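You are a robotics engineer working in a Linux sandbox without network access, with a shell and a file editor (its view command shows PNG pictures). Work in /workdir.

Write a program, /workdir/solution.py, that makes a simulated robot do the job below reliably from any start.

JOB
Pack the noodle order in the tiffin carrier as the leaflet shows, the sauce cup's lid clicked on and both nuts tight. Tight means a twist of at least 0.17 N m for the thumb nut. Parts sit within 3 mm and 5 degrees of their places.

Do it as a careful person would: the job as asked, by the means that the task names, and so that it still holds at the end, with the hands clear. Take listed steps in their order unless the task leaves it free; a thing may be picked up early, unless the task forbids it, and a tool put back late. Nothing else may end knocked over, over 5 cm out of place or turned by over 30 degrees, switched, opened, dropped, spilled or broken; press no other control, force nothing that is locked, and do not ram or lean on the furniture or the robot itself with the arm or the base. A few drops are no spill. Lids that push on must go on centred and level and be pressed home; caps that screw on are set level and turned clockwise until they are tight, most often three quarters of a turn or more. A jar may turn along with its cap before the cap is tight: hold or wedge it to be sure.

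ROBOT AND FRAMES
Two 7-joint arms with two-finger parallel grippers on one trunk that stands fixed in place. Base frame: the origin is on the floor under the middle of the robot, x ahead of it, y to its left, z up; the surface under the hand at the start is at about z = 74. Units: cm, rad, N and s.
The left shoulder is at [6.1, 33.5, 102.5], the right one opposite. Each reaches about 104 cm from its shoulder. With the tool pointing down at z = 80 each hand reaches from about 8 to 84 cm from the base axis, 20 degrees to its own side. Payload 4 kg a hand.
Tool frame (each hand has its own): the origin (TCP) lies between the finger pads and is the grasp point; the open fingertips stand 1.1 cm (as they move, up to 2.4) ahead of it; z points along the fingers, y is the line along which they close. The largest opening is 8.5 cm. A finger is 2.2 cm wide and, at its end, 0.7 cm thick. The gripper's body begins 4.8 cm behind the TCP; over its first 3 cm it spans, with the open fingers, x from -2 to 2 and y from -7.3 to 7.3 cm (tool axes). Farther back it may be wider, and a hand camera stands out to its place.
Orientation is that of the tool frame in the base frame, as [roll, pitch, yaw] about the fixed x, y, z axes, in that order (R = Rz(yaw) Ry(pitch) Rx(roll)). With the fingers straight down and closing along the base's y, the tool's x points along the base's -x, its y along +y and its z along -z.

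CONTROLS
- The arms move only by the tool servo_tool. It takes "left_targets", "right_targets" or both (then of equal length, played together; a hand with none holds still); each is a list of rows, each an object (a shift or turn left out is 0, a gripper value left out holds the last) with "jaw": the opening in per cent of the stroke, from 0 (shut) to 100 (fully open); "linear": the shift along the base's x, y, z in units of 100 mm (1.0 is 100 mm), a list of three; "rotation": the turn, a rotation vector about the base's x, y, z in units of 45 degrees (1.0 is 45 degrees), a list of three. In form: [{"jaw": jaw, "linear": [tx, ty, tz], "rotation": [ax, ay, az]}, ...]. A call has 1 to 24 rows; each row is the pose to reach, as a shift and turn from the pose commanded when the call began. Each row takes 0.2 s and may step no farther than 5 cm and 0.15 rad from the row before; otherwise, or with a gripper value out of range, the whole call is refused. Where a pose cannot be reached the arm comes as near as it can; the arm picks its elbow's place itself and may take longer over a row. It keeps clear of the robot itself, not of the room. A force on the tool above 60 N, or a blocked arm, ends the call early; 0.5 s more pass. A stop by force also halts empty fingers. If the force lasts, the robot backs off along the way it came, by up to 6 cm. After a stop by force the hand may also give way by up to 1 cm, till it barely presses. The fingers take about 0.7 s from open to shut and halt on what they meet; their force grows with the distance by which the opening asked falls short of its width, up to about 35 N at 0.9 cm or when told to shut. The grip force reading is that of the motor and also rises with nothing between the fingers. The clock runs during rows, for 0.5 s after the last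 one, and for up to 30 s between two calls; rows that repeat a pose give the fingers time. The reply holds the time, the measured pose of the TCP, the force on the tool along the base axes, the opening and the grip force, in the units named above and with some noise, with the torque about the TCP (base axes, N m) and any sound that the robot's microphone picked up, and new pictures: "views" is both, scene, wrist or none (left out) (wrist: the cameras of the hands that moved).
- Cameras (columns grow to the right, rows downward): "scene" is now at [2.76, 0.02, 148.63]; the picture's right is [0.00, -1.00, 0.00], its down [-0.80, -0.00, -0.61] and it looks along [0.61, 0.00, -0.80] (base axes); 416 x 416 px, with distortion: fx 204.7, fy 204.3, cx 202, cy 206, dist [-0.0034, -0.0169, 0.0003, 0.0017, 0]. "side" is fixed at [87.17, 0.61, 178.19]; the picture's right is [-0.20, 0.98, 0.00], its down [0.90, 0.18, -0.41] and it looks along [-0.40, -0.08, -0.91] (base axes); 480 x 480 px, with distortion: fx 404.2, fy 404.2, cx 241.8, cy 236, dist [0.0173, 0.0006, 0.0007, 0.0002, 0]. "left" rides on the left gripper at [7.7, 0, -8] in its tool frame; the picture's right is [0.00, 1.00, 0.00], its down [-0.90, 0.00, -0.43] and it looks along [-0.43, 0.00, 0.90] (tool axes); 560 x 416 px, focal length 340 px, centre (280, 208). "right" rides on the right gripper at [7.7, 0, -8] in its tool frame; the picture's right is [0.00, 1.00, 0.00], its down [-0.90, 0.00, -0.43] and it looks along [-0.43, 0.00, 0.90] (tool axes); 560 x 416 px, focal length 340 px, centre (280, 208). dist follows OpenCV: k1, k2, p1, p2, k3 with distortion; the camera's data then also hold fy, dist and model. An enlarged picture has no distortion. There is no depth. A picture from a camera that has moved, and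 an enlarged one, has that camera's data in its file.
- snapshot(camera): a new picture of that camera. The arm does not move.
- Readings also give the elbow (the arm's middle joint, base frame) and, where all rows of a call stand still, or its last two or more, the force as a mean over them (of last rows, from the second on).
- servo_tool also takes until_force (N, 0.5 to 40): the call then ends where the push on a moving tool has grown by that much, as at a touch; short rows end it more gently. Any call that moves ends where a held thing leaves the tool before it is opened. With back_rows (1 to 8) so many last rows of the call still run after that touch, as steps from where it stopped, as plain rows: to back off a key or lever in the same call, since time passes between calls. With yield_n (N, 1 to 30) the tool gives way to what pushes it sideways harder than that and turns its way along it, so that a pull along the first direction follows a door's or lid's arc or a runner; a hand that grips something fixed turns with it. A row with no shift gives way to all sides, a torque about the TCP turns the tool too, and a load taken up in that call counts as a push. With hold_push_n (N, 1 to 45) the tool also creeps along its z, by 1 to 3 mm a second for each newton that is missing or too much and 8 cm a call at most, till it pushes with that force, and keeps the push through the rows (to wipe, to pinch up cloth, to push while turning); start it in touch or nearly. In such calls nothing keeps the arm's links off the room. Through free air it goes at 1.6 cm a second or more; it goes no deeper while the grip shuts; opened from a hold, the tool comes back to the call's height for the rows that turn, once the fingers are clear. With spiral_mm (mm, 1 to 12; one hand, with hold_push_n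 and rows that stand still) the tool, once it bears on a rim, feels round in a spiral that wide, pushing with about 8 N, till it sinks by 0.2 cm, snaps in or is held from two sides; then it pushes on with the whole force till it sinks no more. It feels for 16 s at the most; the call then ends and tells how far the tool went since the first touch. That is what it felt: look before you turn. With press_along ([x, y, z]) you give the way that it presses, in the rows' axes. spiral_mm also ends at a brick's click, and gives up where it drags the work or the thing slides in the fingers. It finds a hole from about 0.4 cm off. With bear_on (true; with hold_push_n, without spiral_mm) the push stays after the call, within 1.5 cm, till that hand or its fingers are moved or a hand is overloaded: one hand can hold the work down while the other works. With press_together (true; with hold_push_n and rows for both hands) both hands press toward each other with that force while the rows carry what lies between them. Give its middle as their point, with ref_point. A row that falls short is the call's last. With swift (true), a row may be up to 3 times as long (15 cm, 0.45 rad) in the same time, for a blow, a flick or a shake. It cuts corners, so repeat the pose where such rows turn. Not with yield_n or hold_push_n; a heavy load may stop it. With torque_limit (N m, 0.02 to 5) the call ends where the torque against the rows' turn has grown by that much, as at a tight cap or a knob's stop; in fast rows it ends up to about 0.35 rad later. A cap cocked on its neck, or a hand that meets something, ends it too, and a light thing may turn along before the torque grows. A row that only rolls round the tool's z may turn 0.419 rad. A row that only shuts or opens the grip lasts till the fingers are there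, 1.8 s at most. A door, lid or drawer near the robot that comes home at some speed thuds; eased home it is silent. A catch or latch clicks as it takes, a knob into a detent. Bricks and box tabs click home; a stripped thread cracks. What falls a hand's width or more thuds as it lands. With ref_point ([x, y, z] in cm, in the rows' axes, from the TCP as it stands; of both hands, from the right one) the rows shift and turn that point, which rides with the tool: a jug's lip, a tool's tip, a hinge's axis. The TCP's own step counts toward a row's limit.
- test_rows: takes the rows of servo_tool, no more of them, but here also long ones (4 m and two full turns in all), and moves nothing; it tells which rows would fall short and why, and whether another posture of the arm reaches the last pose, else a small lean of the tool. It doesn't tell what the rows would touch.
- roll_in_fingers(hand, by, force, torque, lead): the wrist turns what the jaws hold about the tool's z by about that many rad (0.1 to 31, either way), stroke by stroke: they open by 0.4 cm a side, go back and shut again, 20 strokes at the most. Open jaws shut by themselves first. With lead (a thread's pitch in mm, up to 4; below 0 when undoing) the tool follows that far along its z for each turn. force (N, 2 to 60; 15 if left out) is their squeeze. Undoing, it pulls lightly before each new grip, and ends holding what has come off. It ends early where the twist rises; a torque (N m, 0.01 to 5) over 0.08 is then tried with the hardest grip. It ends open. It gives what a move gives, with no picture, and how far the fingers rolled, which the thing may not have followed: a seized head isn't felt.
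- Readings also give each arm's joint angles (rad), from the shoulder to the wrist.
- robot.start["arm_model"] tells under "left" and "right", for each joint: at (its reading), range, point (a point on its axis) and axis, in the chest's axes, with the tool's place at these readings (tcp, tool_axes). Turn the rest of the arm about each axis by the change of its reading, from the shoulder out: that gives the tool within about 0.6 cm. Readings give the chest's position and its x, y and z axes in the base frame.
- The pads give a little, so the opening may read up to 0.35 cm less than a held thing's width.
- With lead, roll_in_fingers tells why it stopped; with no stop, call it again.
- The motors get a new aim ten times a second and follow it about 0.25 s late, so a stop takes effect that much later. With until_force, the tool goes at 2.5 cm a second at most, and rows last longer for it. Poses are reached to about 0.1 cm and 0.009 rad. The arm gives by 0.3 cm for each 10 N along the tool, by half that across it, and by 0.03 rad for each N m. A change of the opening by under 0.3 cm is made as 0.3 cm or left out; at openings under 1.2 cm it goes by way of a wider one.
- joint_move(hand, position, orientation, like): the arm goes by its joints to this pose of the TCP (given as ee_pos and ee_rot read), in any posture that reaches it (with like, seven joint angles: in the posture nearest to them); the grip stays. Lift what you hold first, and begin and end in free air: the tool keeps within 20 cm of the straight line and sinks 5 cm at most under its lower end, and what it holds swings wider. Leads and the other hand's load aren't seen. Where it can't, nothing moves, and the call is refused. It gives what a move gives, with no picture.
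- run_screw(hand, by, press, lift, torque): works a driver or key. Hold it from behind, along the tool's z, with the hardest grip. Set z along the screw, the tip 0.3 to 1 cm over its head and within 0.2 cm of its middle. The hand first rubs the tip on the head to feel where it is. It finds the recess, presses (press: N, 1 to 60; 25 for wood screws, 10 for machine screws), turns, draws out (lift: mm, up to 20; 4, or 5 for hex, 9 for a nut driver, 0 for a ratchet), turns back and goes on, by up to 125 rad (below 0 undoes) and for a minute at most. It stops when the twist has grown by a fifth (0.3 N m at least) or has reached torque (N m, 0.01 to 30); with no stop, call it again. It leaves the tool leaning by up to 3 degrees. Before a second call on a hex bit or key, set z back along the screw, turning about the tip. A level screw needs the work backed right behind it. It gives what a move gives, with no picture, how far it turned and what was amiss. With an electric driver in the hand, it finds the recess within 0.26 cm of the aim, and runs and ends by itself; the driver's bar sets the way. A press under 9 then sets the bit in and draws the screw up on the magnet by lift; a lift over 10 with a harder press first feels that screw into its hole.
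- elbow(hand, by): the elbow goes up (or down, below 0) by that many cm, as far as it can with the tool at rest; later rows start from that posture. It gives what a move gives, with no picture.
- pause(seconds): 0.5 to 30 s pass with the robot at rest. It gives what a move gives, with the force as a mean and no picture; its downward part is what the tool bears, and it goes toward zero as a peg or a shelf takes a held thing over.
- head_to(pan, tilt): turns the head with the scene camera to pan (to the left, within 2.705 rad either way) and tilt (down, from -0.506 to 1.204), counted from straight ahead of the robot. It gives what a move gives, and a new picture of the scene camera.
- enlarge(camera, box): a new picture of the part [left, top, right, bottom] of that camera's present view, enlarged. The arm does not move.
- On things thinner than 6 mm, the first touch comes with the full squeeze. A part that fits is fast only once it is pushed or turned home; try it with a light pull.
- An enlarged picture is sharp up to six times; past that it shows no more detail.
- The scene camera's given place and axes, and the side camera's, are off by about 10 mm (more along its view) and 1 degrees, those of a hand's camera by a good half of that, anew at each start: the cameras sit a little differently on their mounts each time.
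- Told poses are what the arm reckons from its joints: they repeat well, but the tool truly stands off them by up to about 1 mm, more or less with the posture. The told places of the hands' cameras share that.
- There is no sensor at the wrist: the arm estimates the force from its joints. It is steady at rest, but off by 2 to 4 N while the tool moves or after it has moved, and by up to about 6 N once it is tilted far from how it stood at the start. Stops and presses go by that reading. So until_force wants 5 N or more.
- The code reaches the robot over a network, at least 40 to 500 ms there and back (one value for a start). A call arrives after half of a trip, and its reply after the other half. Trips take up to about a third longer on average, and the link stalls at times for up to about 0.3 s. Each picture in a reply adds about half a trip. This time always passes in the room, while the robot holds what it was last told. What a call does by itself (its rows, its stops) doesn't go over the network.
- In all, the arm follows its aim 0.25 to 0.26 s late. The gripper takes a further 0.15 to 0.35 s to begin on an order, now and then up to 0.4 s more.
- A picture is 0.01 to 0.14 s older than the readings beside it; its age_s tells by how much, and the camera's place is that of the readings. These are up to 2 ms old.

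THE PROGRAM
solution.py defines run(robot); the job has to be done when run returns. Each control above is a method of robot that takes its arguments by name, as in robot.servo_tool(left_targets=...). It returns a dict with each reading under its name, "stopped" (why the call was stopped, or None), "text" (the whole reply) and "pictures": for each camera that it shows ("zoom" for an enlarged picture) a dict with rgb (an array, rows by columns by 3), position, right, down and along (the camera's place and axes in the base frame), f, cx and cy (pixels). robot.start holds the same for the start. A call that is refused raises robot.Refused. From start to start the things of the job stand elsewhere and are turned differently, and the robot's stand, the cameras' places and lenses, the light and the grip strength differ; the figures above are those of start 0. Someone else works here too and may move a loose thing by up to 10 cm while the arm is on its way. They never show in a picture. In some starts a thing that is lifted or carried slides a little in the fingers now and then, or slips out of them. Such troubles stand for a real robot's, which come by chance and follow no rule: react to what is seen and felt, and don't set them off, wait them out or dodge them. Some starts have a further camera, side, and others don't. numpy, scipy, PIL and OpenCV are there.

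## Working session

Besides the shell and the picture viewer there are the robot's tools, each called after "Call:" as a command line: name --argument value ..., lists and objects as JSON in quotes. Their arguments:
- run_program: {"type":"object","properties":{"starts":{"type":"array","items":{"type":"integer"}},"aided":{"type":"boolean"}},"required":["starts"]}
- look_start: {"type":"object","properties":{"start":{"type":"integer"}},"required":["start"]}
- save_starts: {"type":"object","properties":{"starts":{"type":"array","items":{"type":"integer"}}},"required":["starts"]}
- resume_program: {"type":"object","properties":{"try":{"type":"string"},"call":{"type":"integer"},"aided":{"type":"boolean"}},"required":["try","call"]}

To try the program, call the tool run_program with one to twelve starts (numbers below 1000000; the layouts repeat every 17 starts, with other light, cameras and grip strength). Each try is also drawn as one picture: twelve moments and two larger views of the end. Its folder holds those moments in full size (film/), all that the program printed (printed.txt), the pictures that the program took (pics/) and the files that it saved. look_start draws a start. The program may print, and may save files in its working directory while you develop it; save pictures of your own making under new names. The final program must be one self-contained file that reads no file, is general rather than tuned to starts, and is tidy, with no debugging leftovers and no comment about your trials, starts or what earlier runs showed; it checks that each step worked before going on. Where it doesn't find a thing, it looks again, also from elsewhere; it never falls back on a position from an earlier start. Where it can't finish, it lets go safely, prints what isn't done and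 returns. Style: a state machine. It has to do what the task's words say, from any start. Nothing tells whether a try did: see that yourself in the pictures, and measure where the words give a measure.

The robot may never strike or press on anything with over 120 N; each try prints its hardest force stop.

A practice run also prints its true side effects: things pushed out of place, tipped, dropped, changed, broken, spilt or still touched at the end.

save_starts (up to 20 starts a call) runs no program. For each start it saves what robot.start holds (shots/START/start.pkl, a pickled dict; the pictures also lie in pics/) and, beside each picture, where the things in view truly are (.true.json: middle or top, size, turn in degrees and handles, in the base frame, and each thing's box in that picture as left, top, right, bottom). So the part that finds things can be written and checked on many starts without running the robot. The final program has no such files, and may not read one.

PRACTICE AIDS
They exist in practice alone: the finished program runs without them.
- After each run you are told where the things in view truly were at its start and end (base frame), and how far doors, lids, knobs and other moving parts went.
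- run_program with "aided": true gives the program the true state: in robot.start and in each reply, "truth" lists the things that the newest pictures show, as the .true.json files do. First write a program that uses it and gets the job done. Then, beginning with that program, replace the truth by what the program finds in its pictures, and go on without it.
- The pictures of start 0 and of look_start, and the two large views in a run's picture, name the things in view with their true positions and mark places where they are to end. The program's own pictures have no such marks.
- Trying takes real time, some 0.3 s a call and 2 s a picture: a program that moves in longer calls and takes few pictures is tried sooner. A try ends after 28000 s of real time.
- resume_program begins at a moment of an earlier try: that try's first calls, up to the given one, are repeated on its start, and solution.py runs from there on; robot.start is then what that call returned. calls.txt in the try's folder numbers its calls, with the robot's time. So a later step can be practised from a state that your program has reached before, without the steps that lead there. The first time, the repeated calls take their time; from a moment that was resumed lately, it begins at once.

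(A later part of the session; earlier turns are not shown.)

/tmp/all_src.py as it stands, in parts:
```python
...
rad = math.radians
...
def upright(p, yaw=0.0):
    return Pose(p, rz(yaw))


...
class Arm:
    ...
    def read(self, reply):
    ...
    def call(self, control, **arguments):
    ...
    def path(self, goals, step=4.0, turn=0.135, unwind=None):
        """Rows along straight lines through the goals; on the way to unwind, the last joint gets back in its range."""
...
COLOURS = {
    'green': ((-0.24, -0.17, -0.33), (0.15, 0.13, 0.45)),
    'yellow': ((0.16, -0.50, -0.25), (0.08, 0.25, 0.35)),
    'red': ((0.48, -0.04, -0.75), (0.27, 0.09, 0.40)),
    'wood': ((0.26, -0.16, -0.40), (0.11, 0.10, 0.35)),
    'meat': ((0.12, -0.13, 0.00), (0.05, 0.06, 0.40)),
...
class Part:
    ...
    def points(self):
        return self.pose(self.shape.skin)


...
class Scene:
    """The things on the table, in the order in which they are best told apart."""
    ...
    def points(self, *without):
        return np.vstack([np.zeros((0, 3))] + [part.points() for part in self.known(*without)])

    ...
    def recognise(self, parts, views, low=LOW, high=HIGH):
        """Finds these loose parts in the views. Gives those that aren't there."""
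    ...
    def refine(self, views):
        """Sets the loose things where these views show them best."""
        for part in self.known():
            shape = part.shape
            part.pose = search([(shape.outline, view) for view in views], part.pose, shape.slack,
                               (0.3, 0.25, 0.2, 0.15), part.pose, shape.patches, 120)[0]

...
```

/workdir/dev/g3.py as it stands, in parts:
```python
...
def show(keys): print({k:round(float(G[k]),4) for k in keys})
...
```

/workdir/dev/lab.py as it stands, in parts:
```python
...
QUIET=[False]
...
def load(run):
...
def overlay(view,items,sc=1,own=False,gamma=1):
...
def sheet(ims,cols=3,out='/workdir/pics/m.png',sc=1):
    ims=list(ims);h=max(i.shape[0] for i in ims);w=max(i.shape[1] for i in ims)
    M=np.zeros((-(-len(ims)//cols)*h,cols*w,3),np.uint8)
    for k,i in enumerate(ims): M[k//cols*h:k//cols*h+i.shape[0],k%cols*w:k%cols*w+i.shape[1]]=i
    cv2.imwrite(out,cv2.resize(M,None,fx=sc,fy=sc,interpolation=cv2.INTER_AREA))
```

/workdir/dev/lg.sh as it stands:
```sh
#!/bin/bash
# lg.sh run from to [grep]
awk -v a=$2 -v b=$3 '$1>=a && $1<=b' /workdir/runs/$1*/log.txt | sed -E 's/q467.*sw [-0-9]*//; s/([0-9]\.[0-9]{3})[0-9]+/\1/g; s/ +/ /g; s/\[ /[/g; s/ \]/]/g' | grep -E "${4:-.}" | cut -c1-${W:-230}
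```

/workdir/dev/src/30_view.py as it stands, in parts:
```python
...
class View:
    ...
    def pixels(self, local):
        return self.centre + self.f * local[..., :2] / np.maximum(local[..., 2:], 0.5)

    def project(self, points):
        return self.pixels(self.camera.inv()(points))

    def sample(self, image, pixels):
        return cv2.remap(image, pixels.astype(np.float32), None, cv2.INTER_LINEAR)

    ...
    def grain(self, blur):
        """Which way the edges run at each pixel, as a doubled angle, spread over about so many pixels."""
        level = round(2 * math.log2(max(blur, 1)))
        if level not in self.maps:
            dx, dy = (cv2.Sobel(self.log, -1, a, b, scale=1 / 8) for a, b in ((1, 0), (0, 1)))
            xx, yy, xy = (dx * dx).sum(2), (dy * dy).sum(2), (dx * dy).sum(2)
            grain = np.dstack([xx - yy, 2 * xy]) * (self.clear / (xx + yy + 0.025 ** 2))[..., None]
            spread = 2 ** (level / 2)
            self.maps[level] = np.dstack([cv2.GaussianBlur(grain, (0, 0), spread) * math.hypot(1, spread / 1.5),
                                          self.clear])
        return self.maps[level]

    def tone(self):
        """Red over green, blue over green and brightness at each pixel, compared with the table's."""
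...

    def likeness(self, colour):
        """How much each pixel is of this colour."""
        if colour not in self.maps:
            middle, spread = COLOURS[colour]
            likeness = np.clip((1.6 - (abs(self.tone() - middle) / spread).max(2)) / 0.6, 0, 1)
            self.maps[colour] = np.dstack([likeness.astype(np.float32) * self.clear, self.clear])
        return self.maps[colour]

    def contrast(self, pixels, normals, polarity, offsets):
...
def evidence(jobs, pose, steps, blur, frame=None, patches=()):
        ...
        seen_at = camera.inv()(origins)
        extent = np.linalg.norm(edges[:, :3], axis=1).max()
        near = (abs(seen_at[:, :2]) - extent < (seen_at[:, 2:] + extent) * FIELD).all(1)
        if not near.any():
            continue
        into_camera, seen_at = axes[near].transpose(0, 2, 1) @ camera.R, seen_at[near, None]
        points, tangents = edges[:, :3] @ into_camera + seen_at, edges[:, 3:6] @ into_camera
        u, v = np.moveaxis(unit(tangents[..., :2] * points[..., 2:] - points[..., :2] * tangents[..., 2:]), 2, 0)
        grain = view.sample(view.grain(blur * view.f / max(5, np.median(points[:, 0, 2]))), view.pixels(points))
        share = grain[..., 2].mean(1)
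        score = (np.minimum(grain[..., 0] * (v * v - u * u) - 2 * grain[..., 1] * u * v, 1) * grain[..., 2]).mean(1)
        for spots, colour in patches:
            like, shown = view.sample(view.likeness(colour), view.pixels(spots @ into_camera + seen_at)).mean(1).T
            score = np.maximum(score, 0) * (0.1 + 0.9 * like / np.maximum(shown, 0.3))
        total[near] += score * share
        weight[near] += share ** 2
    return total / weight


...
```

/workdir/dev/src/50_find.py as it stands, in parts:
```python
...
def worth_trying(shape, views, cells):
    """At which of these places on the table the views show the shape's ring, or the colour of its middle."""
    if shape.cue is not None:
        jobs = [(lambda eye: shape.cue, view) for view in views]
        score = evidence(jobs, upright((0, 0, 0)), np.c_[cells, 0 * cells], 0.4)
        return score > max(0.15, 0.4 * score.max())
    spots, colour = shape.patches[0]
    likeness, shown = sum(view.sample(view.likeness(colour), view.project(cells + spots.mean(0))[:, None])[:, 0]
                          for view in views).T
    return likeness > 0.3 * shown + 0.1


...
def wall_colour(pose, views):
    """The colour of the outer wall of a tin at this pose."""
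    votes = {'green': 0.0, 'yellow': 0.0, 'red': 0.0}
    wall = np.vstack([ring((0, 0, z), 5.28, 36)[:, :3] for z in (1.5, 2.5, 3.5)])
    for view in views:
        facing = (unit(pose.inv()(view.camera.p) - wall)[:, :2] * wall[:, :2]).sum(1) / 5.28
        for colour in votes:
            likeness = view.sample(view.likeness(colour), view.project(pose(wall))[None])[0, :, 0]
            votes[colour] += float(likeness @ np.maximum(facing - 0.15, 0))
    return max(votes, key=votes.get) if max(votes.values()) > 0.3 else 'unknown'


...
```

```bash
cd /workdir; W=200 dev/lg.sh 027 62 72 | grep -v 'TRUTH\|==' ; W=200 dev/lg.sh 027 92 98 | grep -v 'TRUTH\|==' ;  W=200 dev/lg.sh 027 276 290 | grep -v 'TRUTH\|=='; cat dev/lab.py; cat dev/vw.py | head -30
```

```text
 62 109.0 l servo [39.2 31.14 80.47] yaw -113.7 lean [0.11 0.24] F [0.4 -1.5 -1.8] Tz 0.06 op 0.48 19.6 
 63 113.0 l servo [56.75 -4.91 99.09] yaw -93.3 lean [-0.28 0.05] F [0. -1. -1.9] Tz -0.04 op 0.48 20.1 
 64 113.0 match 0.41 0.80 <61.89 -5.23 94.64 yaw 87.2 tilt 0.2> moved [-0.01 0. -0.01] [0.33 0.11 0.47]
 65 113.0 guard 0.97 [-0.03 -0.05 0.] 74
 65 113.0 aim <61.90 -5.16 74.83 yaw 86.8 tilt 0.0> askew 0.010 gap 0.43
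 66 114.6 l servo [56.7 -4.8 94.74] yaw -93.3 lean [-0.25 -0.31] F [1.9 -1.7 -3.6] Tz 0.14 op 0.48 19.2 
 67 114.6 match 0.40 0.81 <61.87 -5.11 90.32 yaw 87.2 tilt 0.2> moved [-0. 0. -0.] [-0.01 0.06 0.04]
 68 116.1 l servo [56.74 -4.83 93.19] yaw -93.3 lean [-0.25 -0.31] F [1.7 -1.4 -1.8] Tz 0.12 op 0.48 19.2 
 68 116.1 load at <61.91 -5.14 88.77 yaw 87.2 tilt 0.2> wanted 88.75
 69 116.1 match 0.40 0.80 <61.91 -5.15 88.78 yaw 87.1 tilt 0.1> moved [0. -0.01 0.01] [-0.09 -0.01 -0.05]
 69 116.1 slid [0.01 0.02]
 70 122.8 l servo [56.76 -4.93 79.63] yaw -93.7 lean [-0.15 -0.48] F [2.6 -2.3 2.2] Tz 0.06 op 0.48 19.4 stopped in row 16 (left hand): TOUCH
 71 123.9 l servo [56.74 -4.93 79.58] yaw -93.6 lean [0.08 -0.61] F [2.9 -2.3 2.7] Tz 0.04 op 0.48 19.8 stopped in row 2 (left hand): TOUCH
 71 123.9 load at <61.93 -5.25 75.19 yaw 86.9 tilt 0.5> wanted 74.63
 72 123.9 match 0.32 0.78 <61.91 -5.47 75.21 yaw 86.5 tilt 4.9> moved [-0.02 -0.22 0.01] [-5.22 0.15 -0.39]
 72 123.9 SETBACK the green tin is stuck above its seat
 92 155.9 guard 0.99 [-0.02 0.06 -0.] 74
 92 155.9 aim <61.85 -5.18 74.83 yaw 86.4 tilt 0.0> askew 0.010 gap 0.55
 93 157.5 l servo [56.71 -4.94 94.87] yaw -93.2 lean [-0.03 -0.49] F [2.2 0.5 -2.4] Tz 0.01 op 0.48 20.1 
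 94 157.5 match 0.40 0.83 <61.90 -5.22 90.50 yaw 86.4 tilt 0.4> moved [-0. -0. -0.] [-0.02 0.07 0.01]
 95 159.1 l servo [56.6 -4.86 93.12] yaw -93.2 lean [-0.03 -0.49] F [-0.6 -1.9 0.3] Tz 0.03 op 0.48 19.7 
 95 159.1 load at <61.79 -5.14 88.75 yaw 86.4 tilt 0.4> wanted 88.75
 96 159.1 match 0.39 0.82 <61.78 -5.14 88.75 yaw 86.4 tilt 0.4> moved [-0.01 -0. 0.] [-0.02 0.05 -0.03]
 96 159.1 slid [0. 0.01]
 97 165.8 l servo [56.71 -4.9 79.21] yaw -93.2 lean [-0.03 -0.49] F [0.9 0.6 2.5] Tz -0.03 op 0.48 20.1 
 97 165.8 load at <61.89 -5.18 74.84 yaw 86.4 tilt 0.4> wanted 74.63
 98 165.8 match 0.32 0.75 <61.89 -5.20 74.84 yaw 86.4 tilt 0.1> moved [-0. -0.02 -0.] [-0.24 0.11 -0.02]
 276 430.1 guard 0.38 [-0.01 -0.1 -0.] 103
 276 430.1 aim <61.85 -5.16 90.00 yaw -93.5 tilt 0.0> askew 0.015 gap 2.46
 277 431.6 l servo [61.59 -5.12 99.31] yaw -93.5 lean [-0.71 -20.43] F [2.4 -1.6 -3.1] Tz 0.22 op 1.57 22.1 
 278 431.6 match 0.39 0.88 <61.77 -5.12 92.59 yaw -94.0 tilt 0.8> moved [-0.08 0.02 -0.01] [0.38 0.88 -0.37]
 279 432.7 l servo [61.58 -5.15 99.13] yaw -93.0 lean [-0.57 -20.89] F [3.3 -2.7 -3.2] Tz 0.20 op 1.57 21.8 
 280 434.2 l servo [61.75 -5.1 98.09] yaw -92.8 lean [-0.86 -21.04] F [1. -0.7 -3.6] Tz 0.11 op 1.57 21.7 stopped in row 3 (left hand): TOUCH
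 281 435.2 l servo [61.65 -5.12 97.62] yaw -93.0 lean [-0.8 -21.16] F [1.6 -0.4 -2.1] Tz 0.15 op 1.57 21.4 
 281 435.2 load at <61.91 -5.15 90.91 yaw -93.5 tilt 0.2> wanted 90.85
 282 435.2 match 0.41 0.90 <61.75 -5.36 90.79 yaw -93.9 tilt 2.6> moved [-0.16 -0.21 -0.12] [-1.95 1.43 -0.38]
 282 435.2 slid [0.23 0.4]
 283 436.3 l servo [61.49 -5.29 99.4] yaw -92.8 lean [1.13 -22.45] F [1.2 -1.6 -2.1] Tz 0.11 op 1.57 21.5 
 284 436.3 match 0.40 0.94 <61.89 -5.33 92.45 yaw -93.2 tilt 1.4> moved [0.14 -0.02 -0.12] [-0.62 -1.22 0.19]
 285 437.4 l servo [61.6 -5.18 99.47] yaw -93.5 lean [1.86 -21.54] F [2.1 -0.3 -1.4] Tz 0.02 op 1.57 21.6 
 286 438.9 l servo [61.57 -5.29 97.74] yaw -93.5 lean [1.97 -21.43] F [1.4 0.1 -1.9] Tz 0.05 op 1.57 21.5 
 286 438.9 load at <61.84 -5.20 90.78 yaw -93.7 tilt 0.2> wanted 90.85
 287 438.9 match 0.39 1.00 <61.84 -5.20 90.73 yaw -93.8 tilt 0.3> moved [-0. 0. -0.05] [-0.41 0.15 -0.09]
 287 438.9 slid [0.02 0.1]
 288 440.2 l servo [61.55 -5.19 96.88] yaw -93.4 lean [2. -21.65] F [2.7 -1.4 -0.4] Tz 0.29 op 1.57 21.4 
 288 440.2 load at <61.84 -5.10 89.87 yaw -93.7 tilt 0.3> wanted 89.80
 289 440.2 match 0.38 0.82 <61.75 -5.11 89.96 yaw -93.9 tilt 1.1> moved [-0.09 -0.01 0.09] [0.14 1.15 -0.25]
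 290 442.3 l servo [61.54 -5.2 96.85] yaw -93.4 lean [1.9 -21.48] F [1.99 -1.53 0.35] Tz 0.25 op 2.56 0.1 
# offline access to the sources: from lab import *
import glob,pickle,os,sys
_src=''.join(open(f).read() for f in sorted(glob.glob('/workdir/dev/src/*.py')) if '05_debug' not in f)
QUIET=[False]
def dbg(*a):
    if not QUIET[0]: print(*a)
_TAG=['']
def _truth(*a): pass
open('/tmp/all_src.py','w').write(_src)
exec(compile(_src,'/tmp/all_src.py','exec'))
np.set_printoptions(precision=3,suppress=True,linewidth=170)
def load(run):
    path=glob.glob('/workdir/runs/%s*/views.pkl'%run)[0] if not os.path.exists(run) else run
    out=[]
    with open(path,'rb') as f:
        while True:
            try: d=pickle.load(f)
            except EOFError: break
            v=View(dict(rgb=cv2.imdecode(d['png'],1),f=d['f'],cx=d['c'][0]+.5,cy=d['c'][1]+.5),Pose(*d['tool']),Pose(*d['mount']) if 'mount' in d else CAMERA)
            v.opening=d['opening']
            if d['tag']!='pads': v.cover(finger_hull(v.opening),v.tool)
            v.call,v.tag,v.side,v.truth=d['call'],d['tag'],d['side'],d['truth'];out.append(v)
    return out
def overlay(view,items,sc=1,own=False,gamma=1):
    im=cv2.resize(view.rgb[...,::-1].copy(),None,fx=sc,fy=sc,interpolation=cv2.INTER_CUBIC)
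    if gamma!=1: im=(255*(im/255.)**gamma).astype('uint8')
    if own: im[cv2.resize(view.clear,None,fx=sc,fy=sc)<.5,2]=110
    for outline,pose in items:
        t=Trace(outline,pose,view,.05)
        for p,pol in zip(t.pixels,t.polarity):
            cv2.circle(im,tuple((((p+.5)*sc-.5)*16).astype(int)),14,{0:(255,0,255),1:(0,255,0),-1:(255,255,0)}[int(pol)],-1,cv2.LINE_AA,4)
    cv2.putText(im,'%s %s'%(getattr(view,'call',''),getattr(view,'tag','')),(3,14),0,.45,(0,255,255),1)
    return im
def sheet(ims,cols=3,out='/workdir/pics/m.png',sc=1):
    ims=list(ims);h=max(i.shape[0] for i in ims);w=max(i.shape[1] for i in ims)
    M=np.zeros((-(-len(ims)//cols)*h,cols*w,3),np.uint8)
    for k,i in enumerate(ims): M[k//cols*h:k//cols*h+i.shape[0],k%cols*w:k%cols*w+i.shape[1]]=i
    cv2.imwrite(out,cv2.resize(M,None,fx=sc,fy=sc,interpolation=cv2.INTER_AREA))
# helpers to load views.pkl
import pickle,cv2,numpy as np
def load(path):
    out=[]
    with open(path,'rb') as f:
        while True:
            try: d=pickle.load(f)
            except EOFError: break
            d['rgb']=cv2.imdecode(d['png'],1)
            out.append(d)
    return out
```

```bash
cd /workdir/dev; cat > a1.py <<'E'
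from lab import *
V={v.call:v for v in load('027')}
ims=[overlay(V[152],[(nest_outline,upright((50.47,-5.84,74.21)))]),overlay(V[158],[(nest_outline,upright((61.61,-5.48,94.22)))]),
 overlay(V[315],[]),overlay(V[333],[]),overlay(V[416],[]),overlay(V[278],[(handle_outline,upright((61.77,-5.12,92.59),rad(-94)))]),overlay(V[265],[]),overlay(V[276],[]),overlay(V[72],[])]
sheet(ims,3,sc=.85)
E
python3 a1.py
```

```text
(no output)
```

View /workdir/pics/m.png

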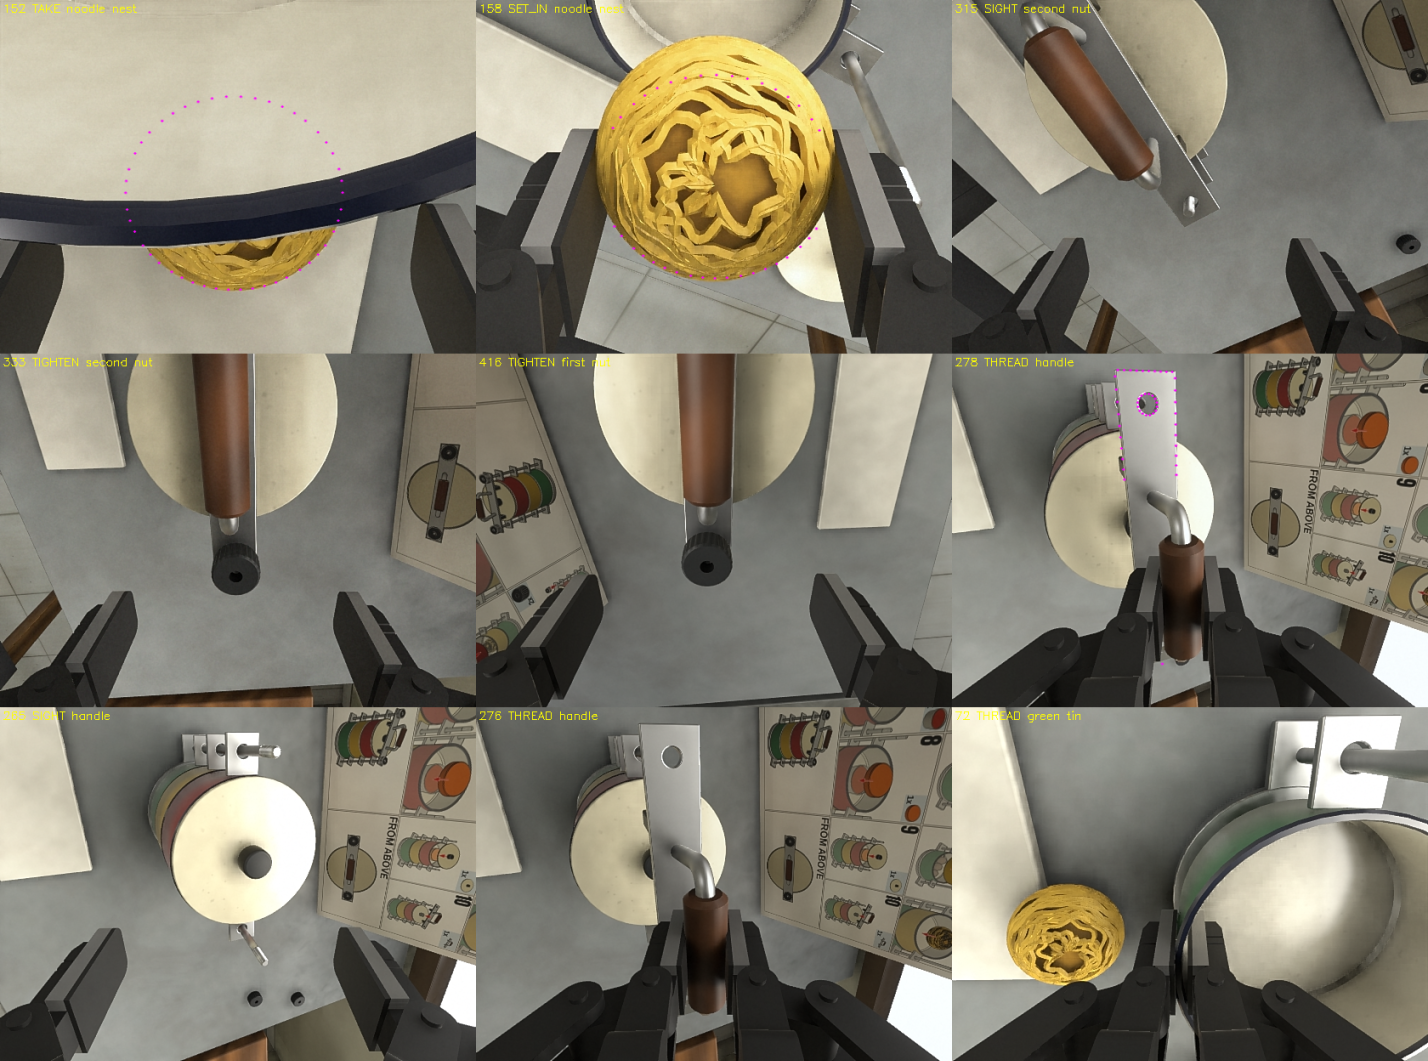

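```bash
cd /workdir; for d in runs/025* runs/026*; do echo $d $(stat -c '%y' $d/solution.py | cut -c12-19) $(stat -c '%y' $d/pics/0[01][0-9]_zoom.png | head -1| cut -c12-19) $(stat -c '%y' $d/views.pkl | cut -c12-19) $(stat -c '%y' $d/log.txt | cut -c12-19)  $(stat -c '%y' $d/film | cut -c12-19) $(tail -1 $d/calls.txt); done; nproc; ps aux | head -20
```

```text
runs/025_start17 06:47:37 00:00:00 06:49:00 06:49:02 06:49:10 32 58.0 s servo_tool
runs/025_start18 06:48:21 00:00:00 06:49:21 06:49:23 06:49:31 31 47.3 s servo_tool
runs/025_start19 06:47:36 00:00:00 06:48:47 06:48:49 06:48:58 31 45.1 s servo_tool
runs/025_start20 06:48:20 00:00:00 06:49:26 06:49:27 06:49:36 32 51.3 s servo_tool
runs/025_start21 06:47:36 00:00:00 06:49:00 06:49:04 06:49:13 31 60.0 s servo_tool
runs/025_start22 06:47:34 00:00:00 06:49:00 06:49:03 06:49:12 32 61.8 s servo_tool
runs/025_start23 06:48:59 00:00:00 06:50:12 06:50:14 06:50:23 32 65.0 s servo_tool
runs/025_start24 06:48:22 00:00:00 06:49:28 06:49:30 06:49:38 32 55.5 s servo_tool
runs/025_start25 06:48:22 00:00:00 06:49:33 06:49:35 06:49:44 32 60.4 s servo_tool
runs/026_start26 06:51:38 00:00:00 06:52:29 06:52:30 06:52:36 32 52.5 s servo_tool
runs/026_start27 06:51:44 00:00:00 06:52:32 06:52:33 06:52:39 31 46.8 s servo_tool
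runs/026_start28 06:51:11 00:00:00 06:52:06 06:52:07 06:52:16 32 50.5 s servo_tool
runs/026_start29 06:51:11 00:00:00 06:52:05 06:52:07 06:52:14 31 50.7 s servo_tool
runs/026_start30 06:51:42 00:00:00 06:52:38 06:52:40 06:52:46 32 55.9 s servo_tool
runs/026_start31 06:51:10 00:00:00 06:52:09 06:52:11 06:52:18 32 53.7 s servo_tool
runs/026_start32 06:51:12 00:00:00 06:52:04 06:52:06 06:52:14 31 51.0 s servo_tool
runs/026_start33 06:51:40 00:00:00 06:52:25 06:52:26 06:52:34 31 45.1 s servo_tool
2
USER       PID %CPU %MEM    VSZ   RSS TTY      STAT START   TIME COMMAND
root         1  0.2  0.3  65592 13708 ?        S<Ll 04:15   0:38 /process_api --firecracker-init --addr 0.0.0.0:2024 --max-ws-buffer-size 32768 --block-local-connections --log-vsock-port 5002 --control-vsock-port 5001 --listen-vsock-port 2024 --tcp-readiness-only --auth-required
root         2  0.0  0.0      0     0 ?        S    04:15   0:00 [kthreadd]
root         3  0.0  0.0      0     0 ?        S    04:15   0:00 [pool_workqueue_release]
root         4  0.0  0.0      0     0 ?        I<   04:15   0:00 [kworker/R-rcu_gp]
root         5  0.0  0.0      0     0 ?        I<   04:15   0:00 [kworker/R-sync_wq]
root         6  0.0  0.0      0     0 ?        I<   04:15   0:00 [kworker/R-kvfree_rcu_reclaim]
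root         7  0.0  0.0      0     0 ?        I<   04:15   0:00 [kworker/R-slub_flushwq]
root         8  0.0  0.0      0     0 ?        I<   04:15   0:00 [kworker/R-netns]
root        10  0.0  0.0      0     0 ?        I<   04:15   0:00 [kworker/0:0H-kblockd]
root        13  0.0  0.0      0     0 ?        I<   04:15   0:00 [kworker/R-mm_percpu_wq]
root        14  0.0  0.0      0     0 ?        S    04:15   0:00 [ksoftirqd/0]
root        15  0.0  0.0      0     0 ?        I    04:15   0:01 [rcu_preempt]
root        16  0.0  0.0      0     0 ?        S    04:15   0:00 [rcu_exp_par_gp_kthread_worker/0]
root        17  0.0  0.0      0     0 ?        S    04:15   0:00 [rcu_exp_gp_kthread_worker]
root        18  0.0  0.0      0     0 ?        S    04:15   0:00 [migration/0]
root        19  0.0  0.0      0     0 ?        I<   04:15   0:00 [kworker/R-vmap_drain]
root        20  0.0  0.0      0     0 ?        I<   04:15   0:00 [kworker/R-vmap_drain_helpers]
root        21  0.0  0.0      0     0 ?        S    04:15   0:00 [cpuhp/0]
root        22  0.0  0.0      0     0 ?        S    04:15   0:00 [cpuhp/1]
```

```bash
cd /workdir; free -m; df -h . | tail -1; du -sh runs shots
cat > /tmp/mem.py <<'E'
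import sys; sys.path.insert(0,'/workdir/dev')
import os; os.chdir('/workdir/dev')
from lab import *
import resource,time
QUIET[0]=True
V=[v for v in load('025_start17') if v.tag=='survey']
print(len(V), resource.getrusage(0).ru_maxrss/1000)
s=Scene(); t=time.time(); print(s.recognise(s.parts,V), time.time()-t); s.refine(V)
print(resource.getrusage(0).ru_maxrss/1000, time.time()-t, [list(v.maps) for v in V][0])
E
python3 /tmp/mem.py
```

```text
               total        used        free      shared  buff/cache   available
Mem:            3984         337        3662          13         207        3647
Swap:              0           0           0
/dev/vda        252G  2.2G   79G   3% /
704M	runs
63M	shots
8 152.528
[] 7.441473960876465
518.72 7.973652362823486 ['tone', 'black', 3, 'cream', 2, 1, 0, 4, 'green', 'yellow', 'red', 6, 'paper', 'wood', 'sauce', 'orange', 'noodle', 'meat', 'white']
```

```bash
cd /workdir/dev/src; python3 - <<'E'
import re
def sub(f,a,b,n=1):
    s=open(f).read(); assert s.count(a)>=1,(f,a); assert n!=1 or s.count(a)==1,(f,a,s.count(a)); open(f,'w').write(s.replace(a,b))
f='30_view.py'
sub(f,'''            self.maps[level] = np.dstack([cv2.GaussianBlur(grain, (0, 0), spread) * math.hypot(1, spread / 1.5),
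                                          self.clear])
''','''            self.maps[level] = cv2.GaussianBlur(grain, (0, 0), spread) * math.hypot(1, spread / 1.5)
''')
sub(f,'''    def likeness(self, colour):
        """How much each pixel is of this colour."""
        if colour not in self.maps:
            middle, spread = COLOURS[colour]
            likeness = np.clip((1.6 - (abs(self.tone() - middle) / spread).max(2)) / 0.6, 0, 1)
            self.maps[colour] = np.dstack([likeness.astype(np.float32) * self.clear, self.clear])
        return self.maps[colour]
''','''    def likeness(self, colour, pixels):
        """How much these pixels are of the colour, and which of them show."""
        (middle, spread), shown = COLOURS[colour], self.sample(self.clear, pixels)
        unlike = (abs(self.sample(self.tone(), pixels) - middle) / spread).max(2)
        return np.array([np.clip((1.6 - unlike) / 0.6, 0, 1) * shown, shown])
''')
sub(f,'''        grain = view.sample(view.grain(blur * view.f / max(5, np.median(points[:, 0, 2]))), view.pixels(points))
        share = grain[..., 2].mean(1)
        score = (np.minimum(grain[..., 0] * (v * v - u * u) - 2 * grain[..., 1] * u * v, 1) * grain[..., 2]).mean(1)
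        for spots, colour in patches:
            like, shown = view.sample(view.likeness(colour), view.pixels(spots @ into_camera + seen_at)).mean(1).T
''','''        pixels = view.pixels(points)
        grain = view.sample(view.grain(blur * view.f / max(5, np.median(points[:, 0, 2]))), pixels)
        clear = view.sample(view.clear, pixels)
        share = clear.mean(1)
        score = (np.minimum(grain[..., 0] * (v * v - u * u) - 2 * grain[..., 1] * u * v, 1) * clear).mean(1)
        for spots, colour in patches:
            like, shown = view.likeness(colour, view.pixels(spots @ into_camera + seen_at)).mean(2)
''')
f='50_find.py'
sub(f,'''    likeness, shown = sum(view.sample(view.likeness(colour), view.project(cells + spots.mean(0))[:, None])[:, 0]
                          for view in views).T
''','''    likeness, shown = sum(view.likeness(colour, view.project(cells + spots.mean(0))[None])[:, 0] for view in views)
''')
sub(f,'''            likeness = view.sample(view.likeness(colour), view.project(pose(wall))[None])[0, :, 0]
''','''            likeness = view.likeness(colour, view.project(pose(wall))[None])[0, 0]
''')
E
python3 /tmp/mem.py; cat ../d1.py; cat ../data.py
```

```text
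8 152.8
[] 7.658698081970215
290.652 8.253240823745728 ['tone', 3, 2, 1, 0, 4, 6]
from data import *
import lab,time
L=[]
lab.dbg=lambda *a:L.append(a)
ORDER=[['tiffin lid'],['green tin','yellow tin','red tin'],['tiffin frame'],None,['carrying handle'],['chilli sauce cup'],['cup lid'],['noodle nest'],['meatball skewer'],['thumb nut','thumb nut 2'],['serving board']]
for s in map(int,sys.argv[1:]):
    V,T=survey(s);t0=time.time();known=[];txt=''
    for names in ORDER:
        if names is None:
            p,sc=candidates(LEAFLET,V,(70,-35),(110,30),1)[0];known.append(Part('leaflet',LEAFLET,p))
            if 'leaflet' in T: t=T['leaflet'];txt+=' leaf %.2f d%.1f %.0f |'%(sc,norm(p.p[:2]-t['centre'][:2]),math.degrees(p.yaw)-t['yaw']-90)
            continue
        P=[Part(n,NAMES[n.replace(' 2','')]) for n in names];L.clear()
        identify(P,V,known,(28,-60),(98,52));C=[a for a in L if 'cand' in a[0]]
        txt+=' '+names[0][-4:]
        for p in P:
            if p.pose is None: txt+=' MISSING';continue
            t=min([T[n] for n in (names if 'nut' in p.name else [p.name])],key=lambda t:norm(p.pose.p[:2]-t['centre'][:2]));d=norm(p.pose.p[:2]-t['centre'][:2])
            e=0 if p.shape.round else abs(math.degrees(wrap(p.pose.yaw-rad(t['yaw']),math.pi)))
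            txt+=' '+[a[3][1:] for a in C if a[2] is p.pose][0]+(' BAD(%.1f,%.0f)'%(d,e) if d>.7 or e>4 else '');known.append(p)
        rest=[a[3][1:] for a in C if not a[4] and all(a[2] is not p.pose for p in P)]
        txt+='/'+(rest[0] if rest and P[0].shape is not BOARD else '')
    print(s,txt,'%.0fs'%(time.time()-t0),flush=True)
from lab import *
NAMES={'tiffin frame':FRAME,'green tin':TIN,'yellow tin':TIN,'red tin':TIN,'meatball skewer':SKEWER,'noodle nest':NEST,'chilli sauce cup':CUP,'tiffin lid':LID,'carrying handle':HANDLE,'cup lid':CAP,'thumb nut':NUT,'serving board':BOARD}
def truth_of(views):
    T={}
    for v in views:
        for t in v.truth or []:
            n=t['name']
            if n=='thumb nut':
                n='thumb nut' if 'thumb nut' not in T or norm(vec(*T['thumb nut']['centre'])-t['centre'])<1 else 'thumb nut 2'
            T.setdefault(n,t)
    return T
def survey(s):
    V=[v for v in load(glob.glob('/workdir/runs/02[56]_start%d/views.pkl'%s)[0])]
    return [v for v in V if v.tag=='survey'],truth_of(V)
def tpose(t): return upright([*t['centre'][:2],t['foot_top_z'][0]],rad(t['yaw']))
```

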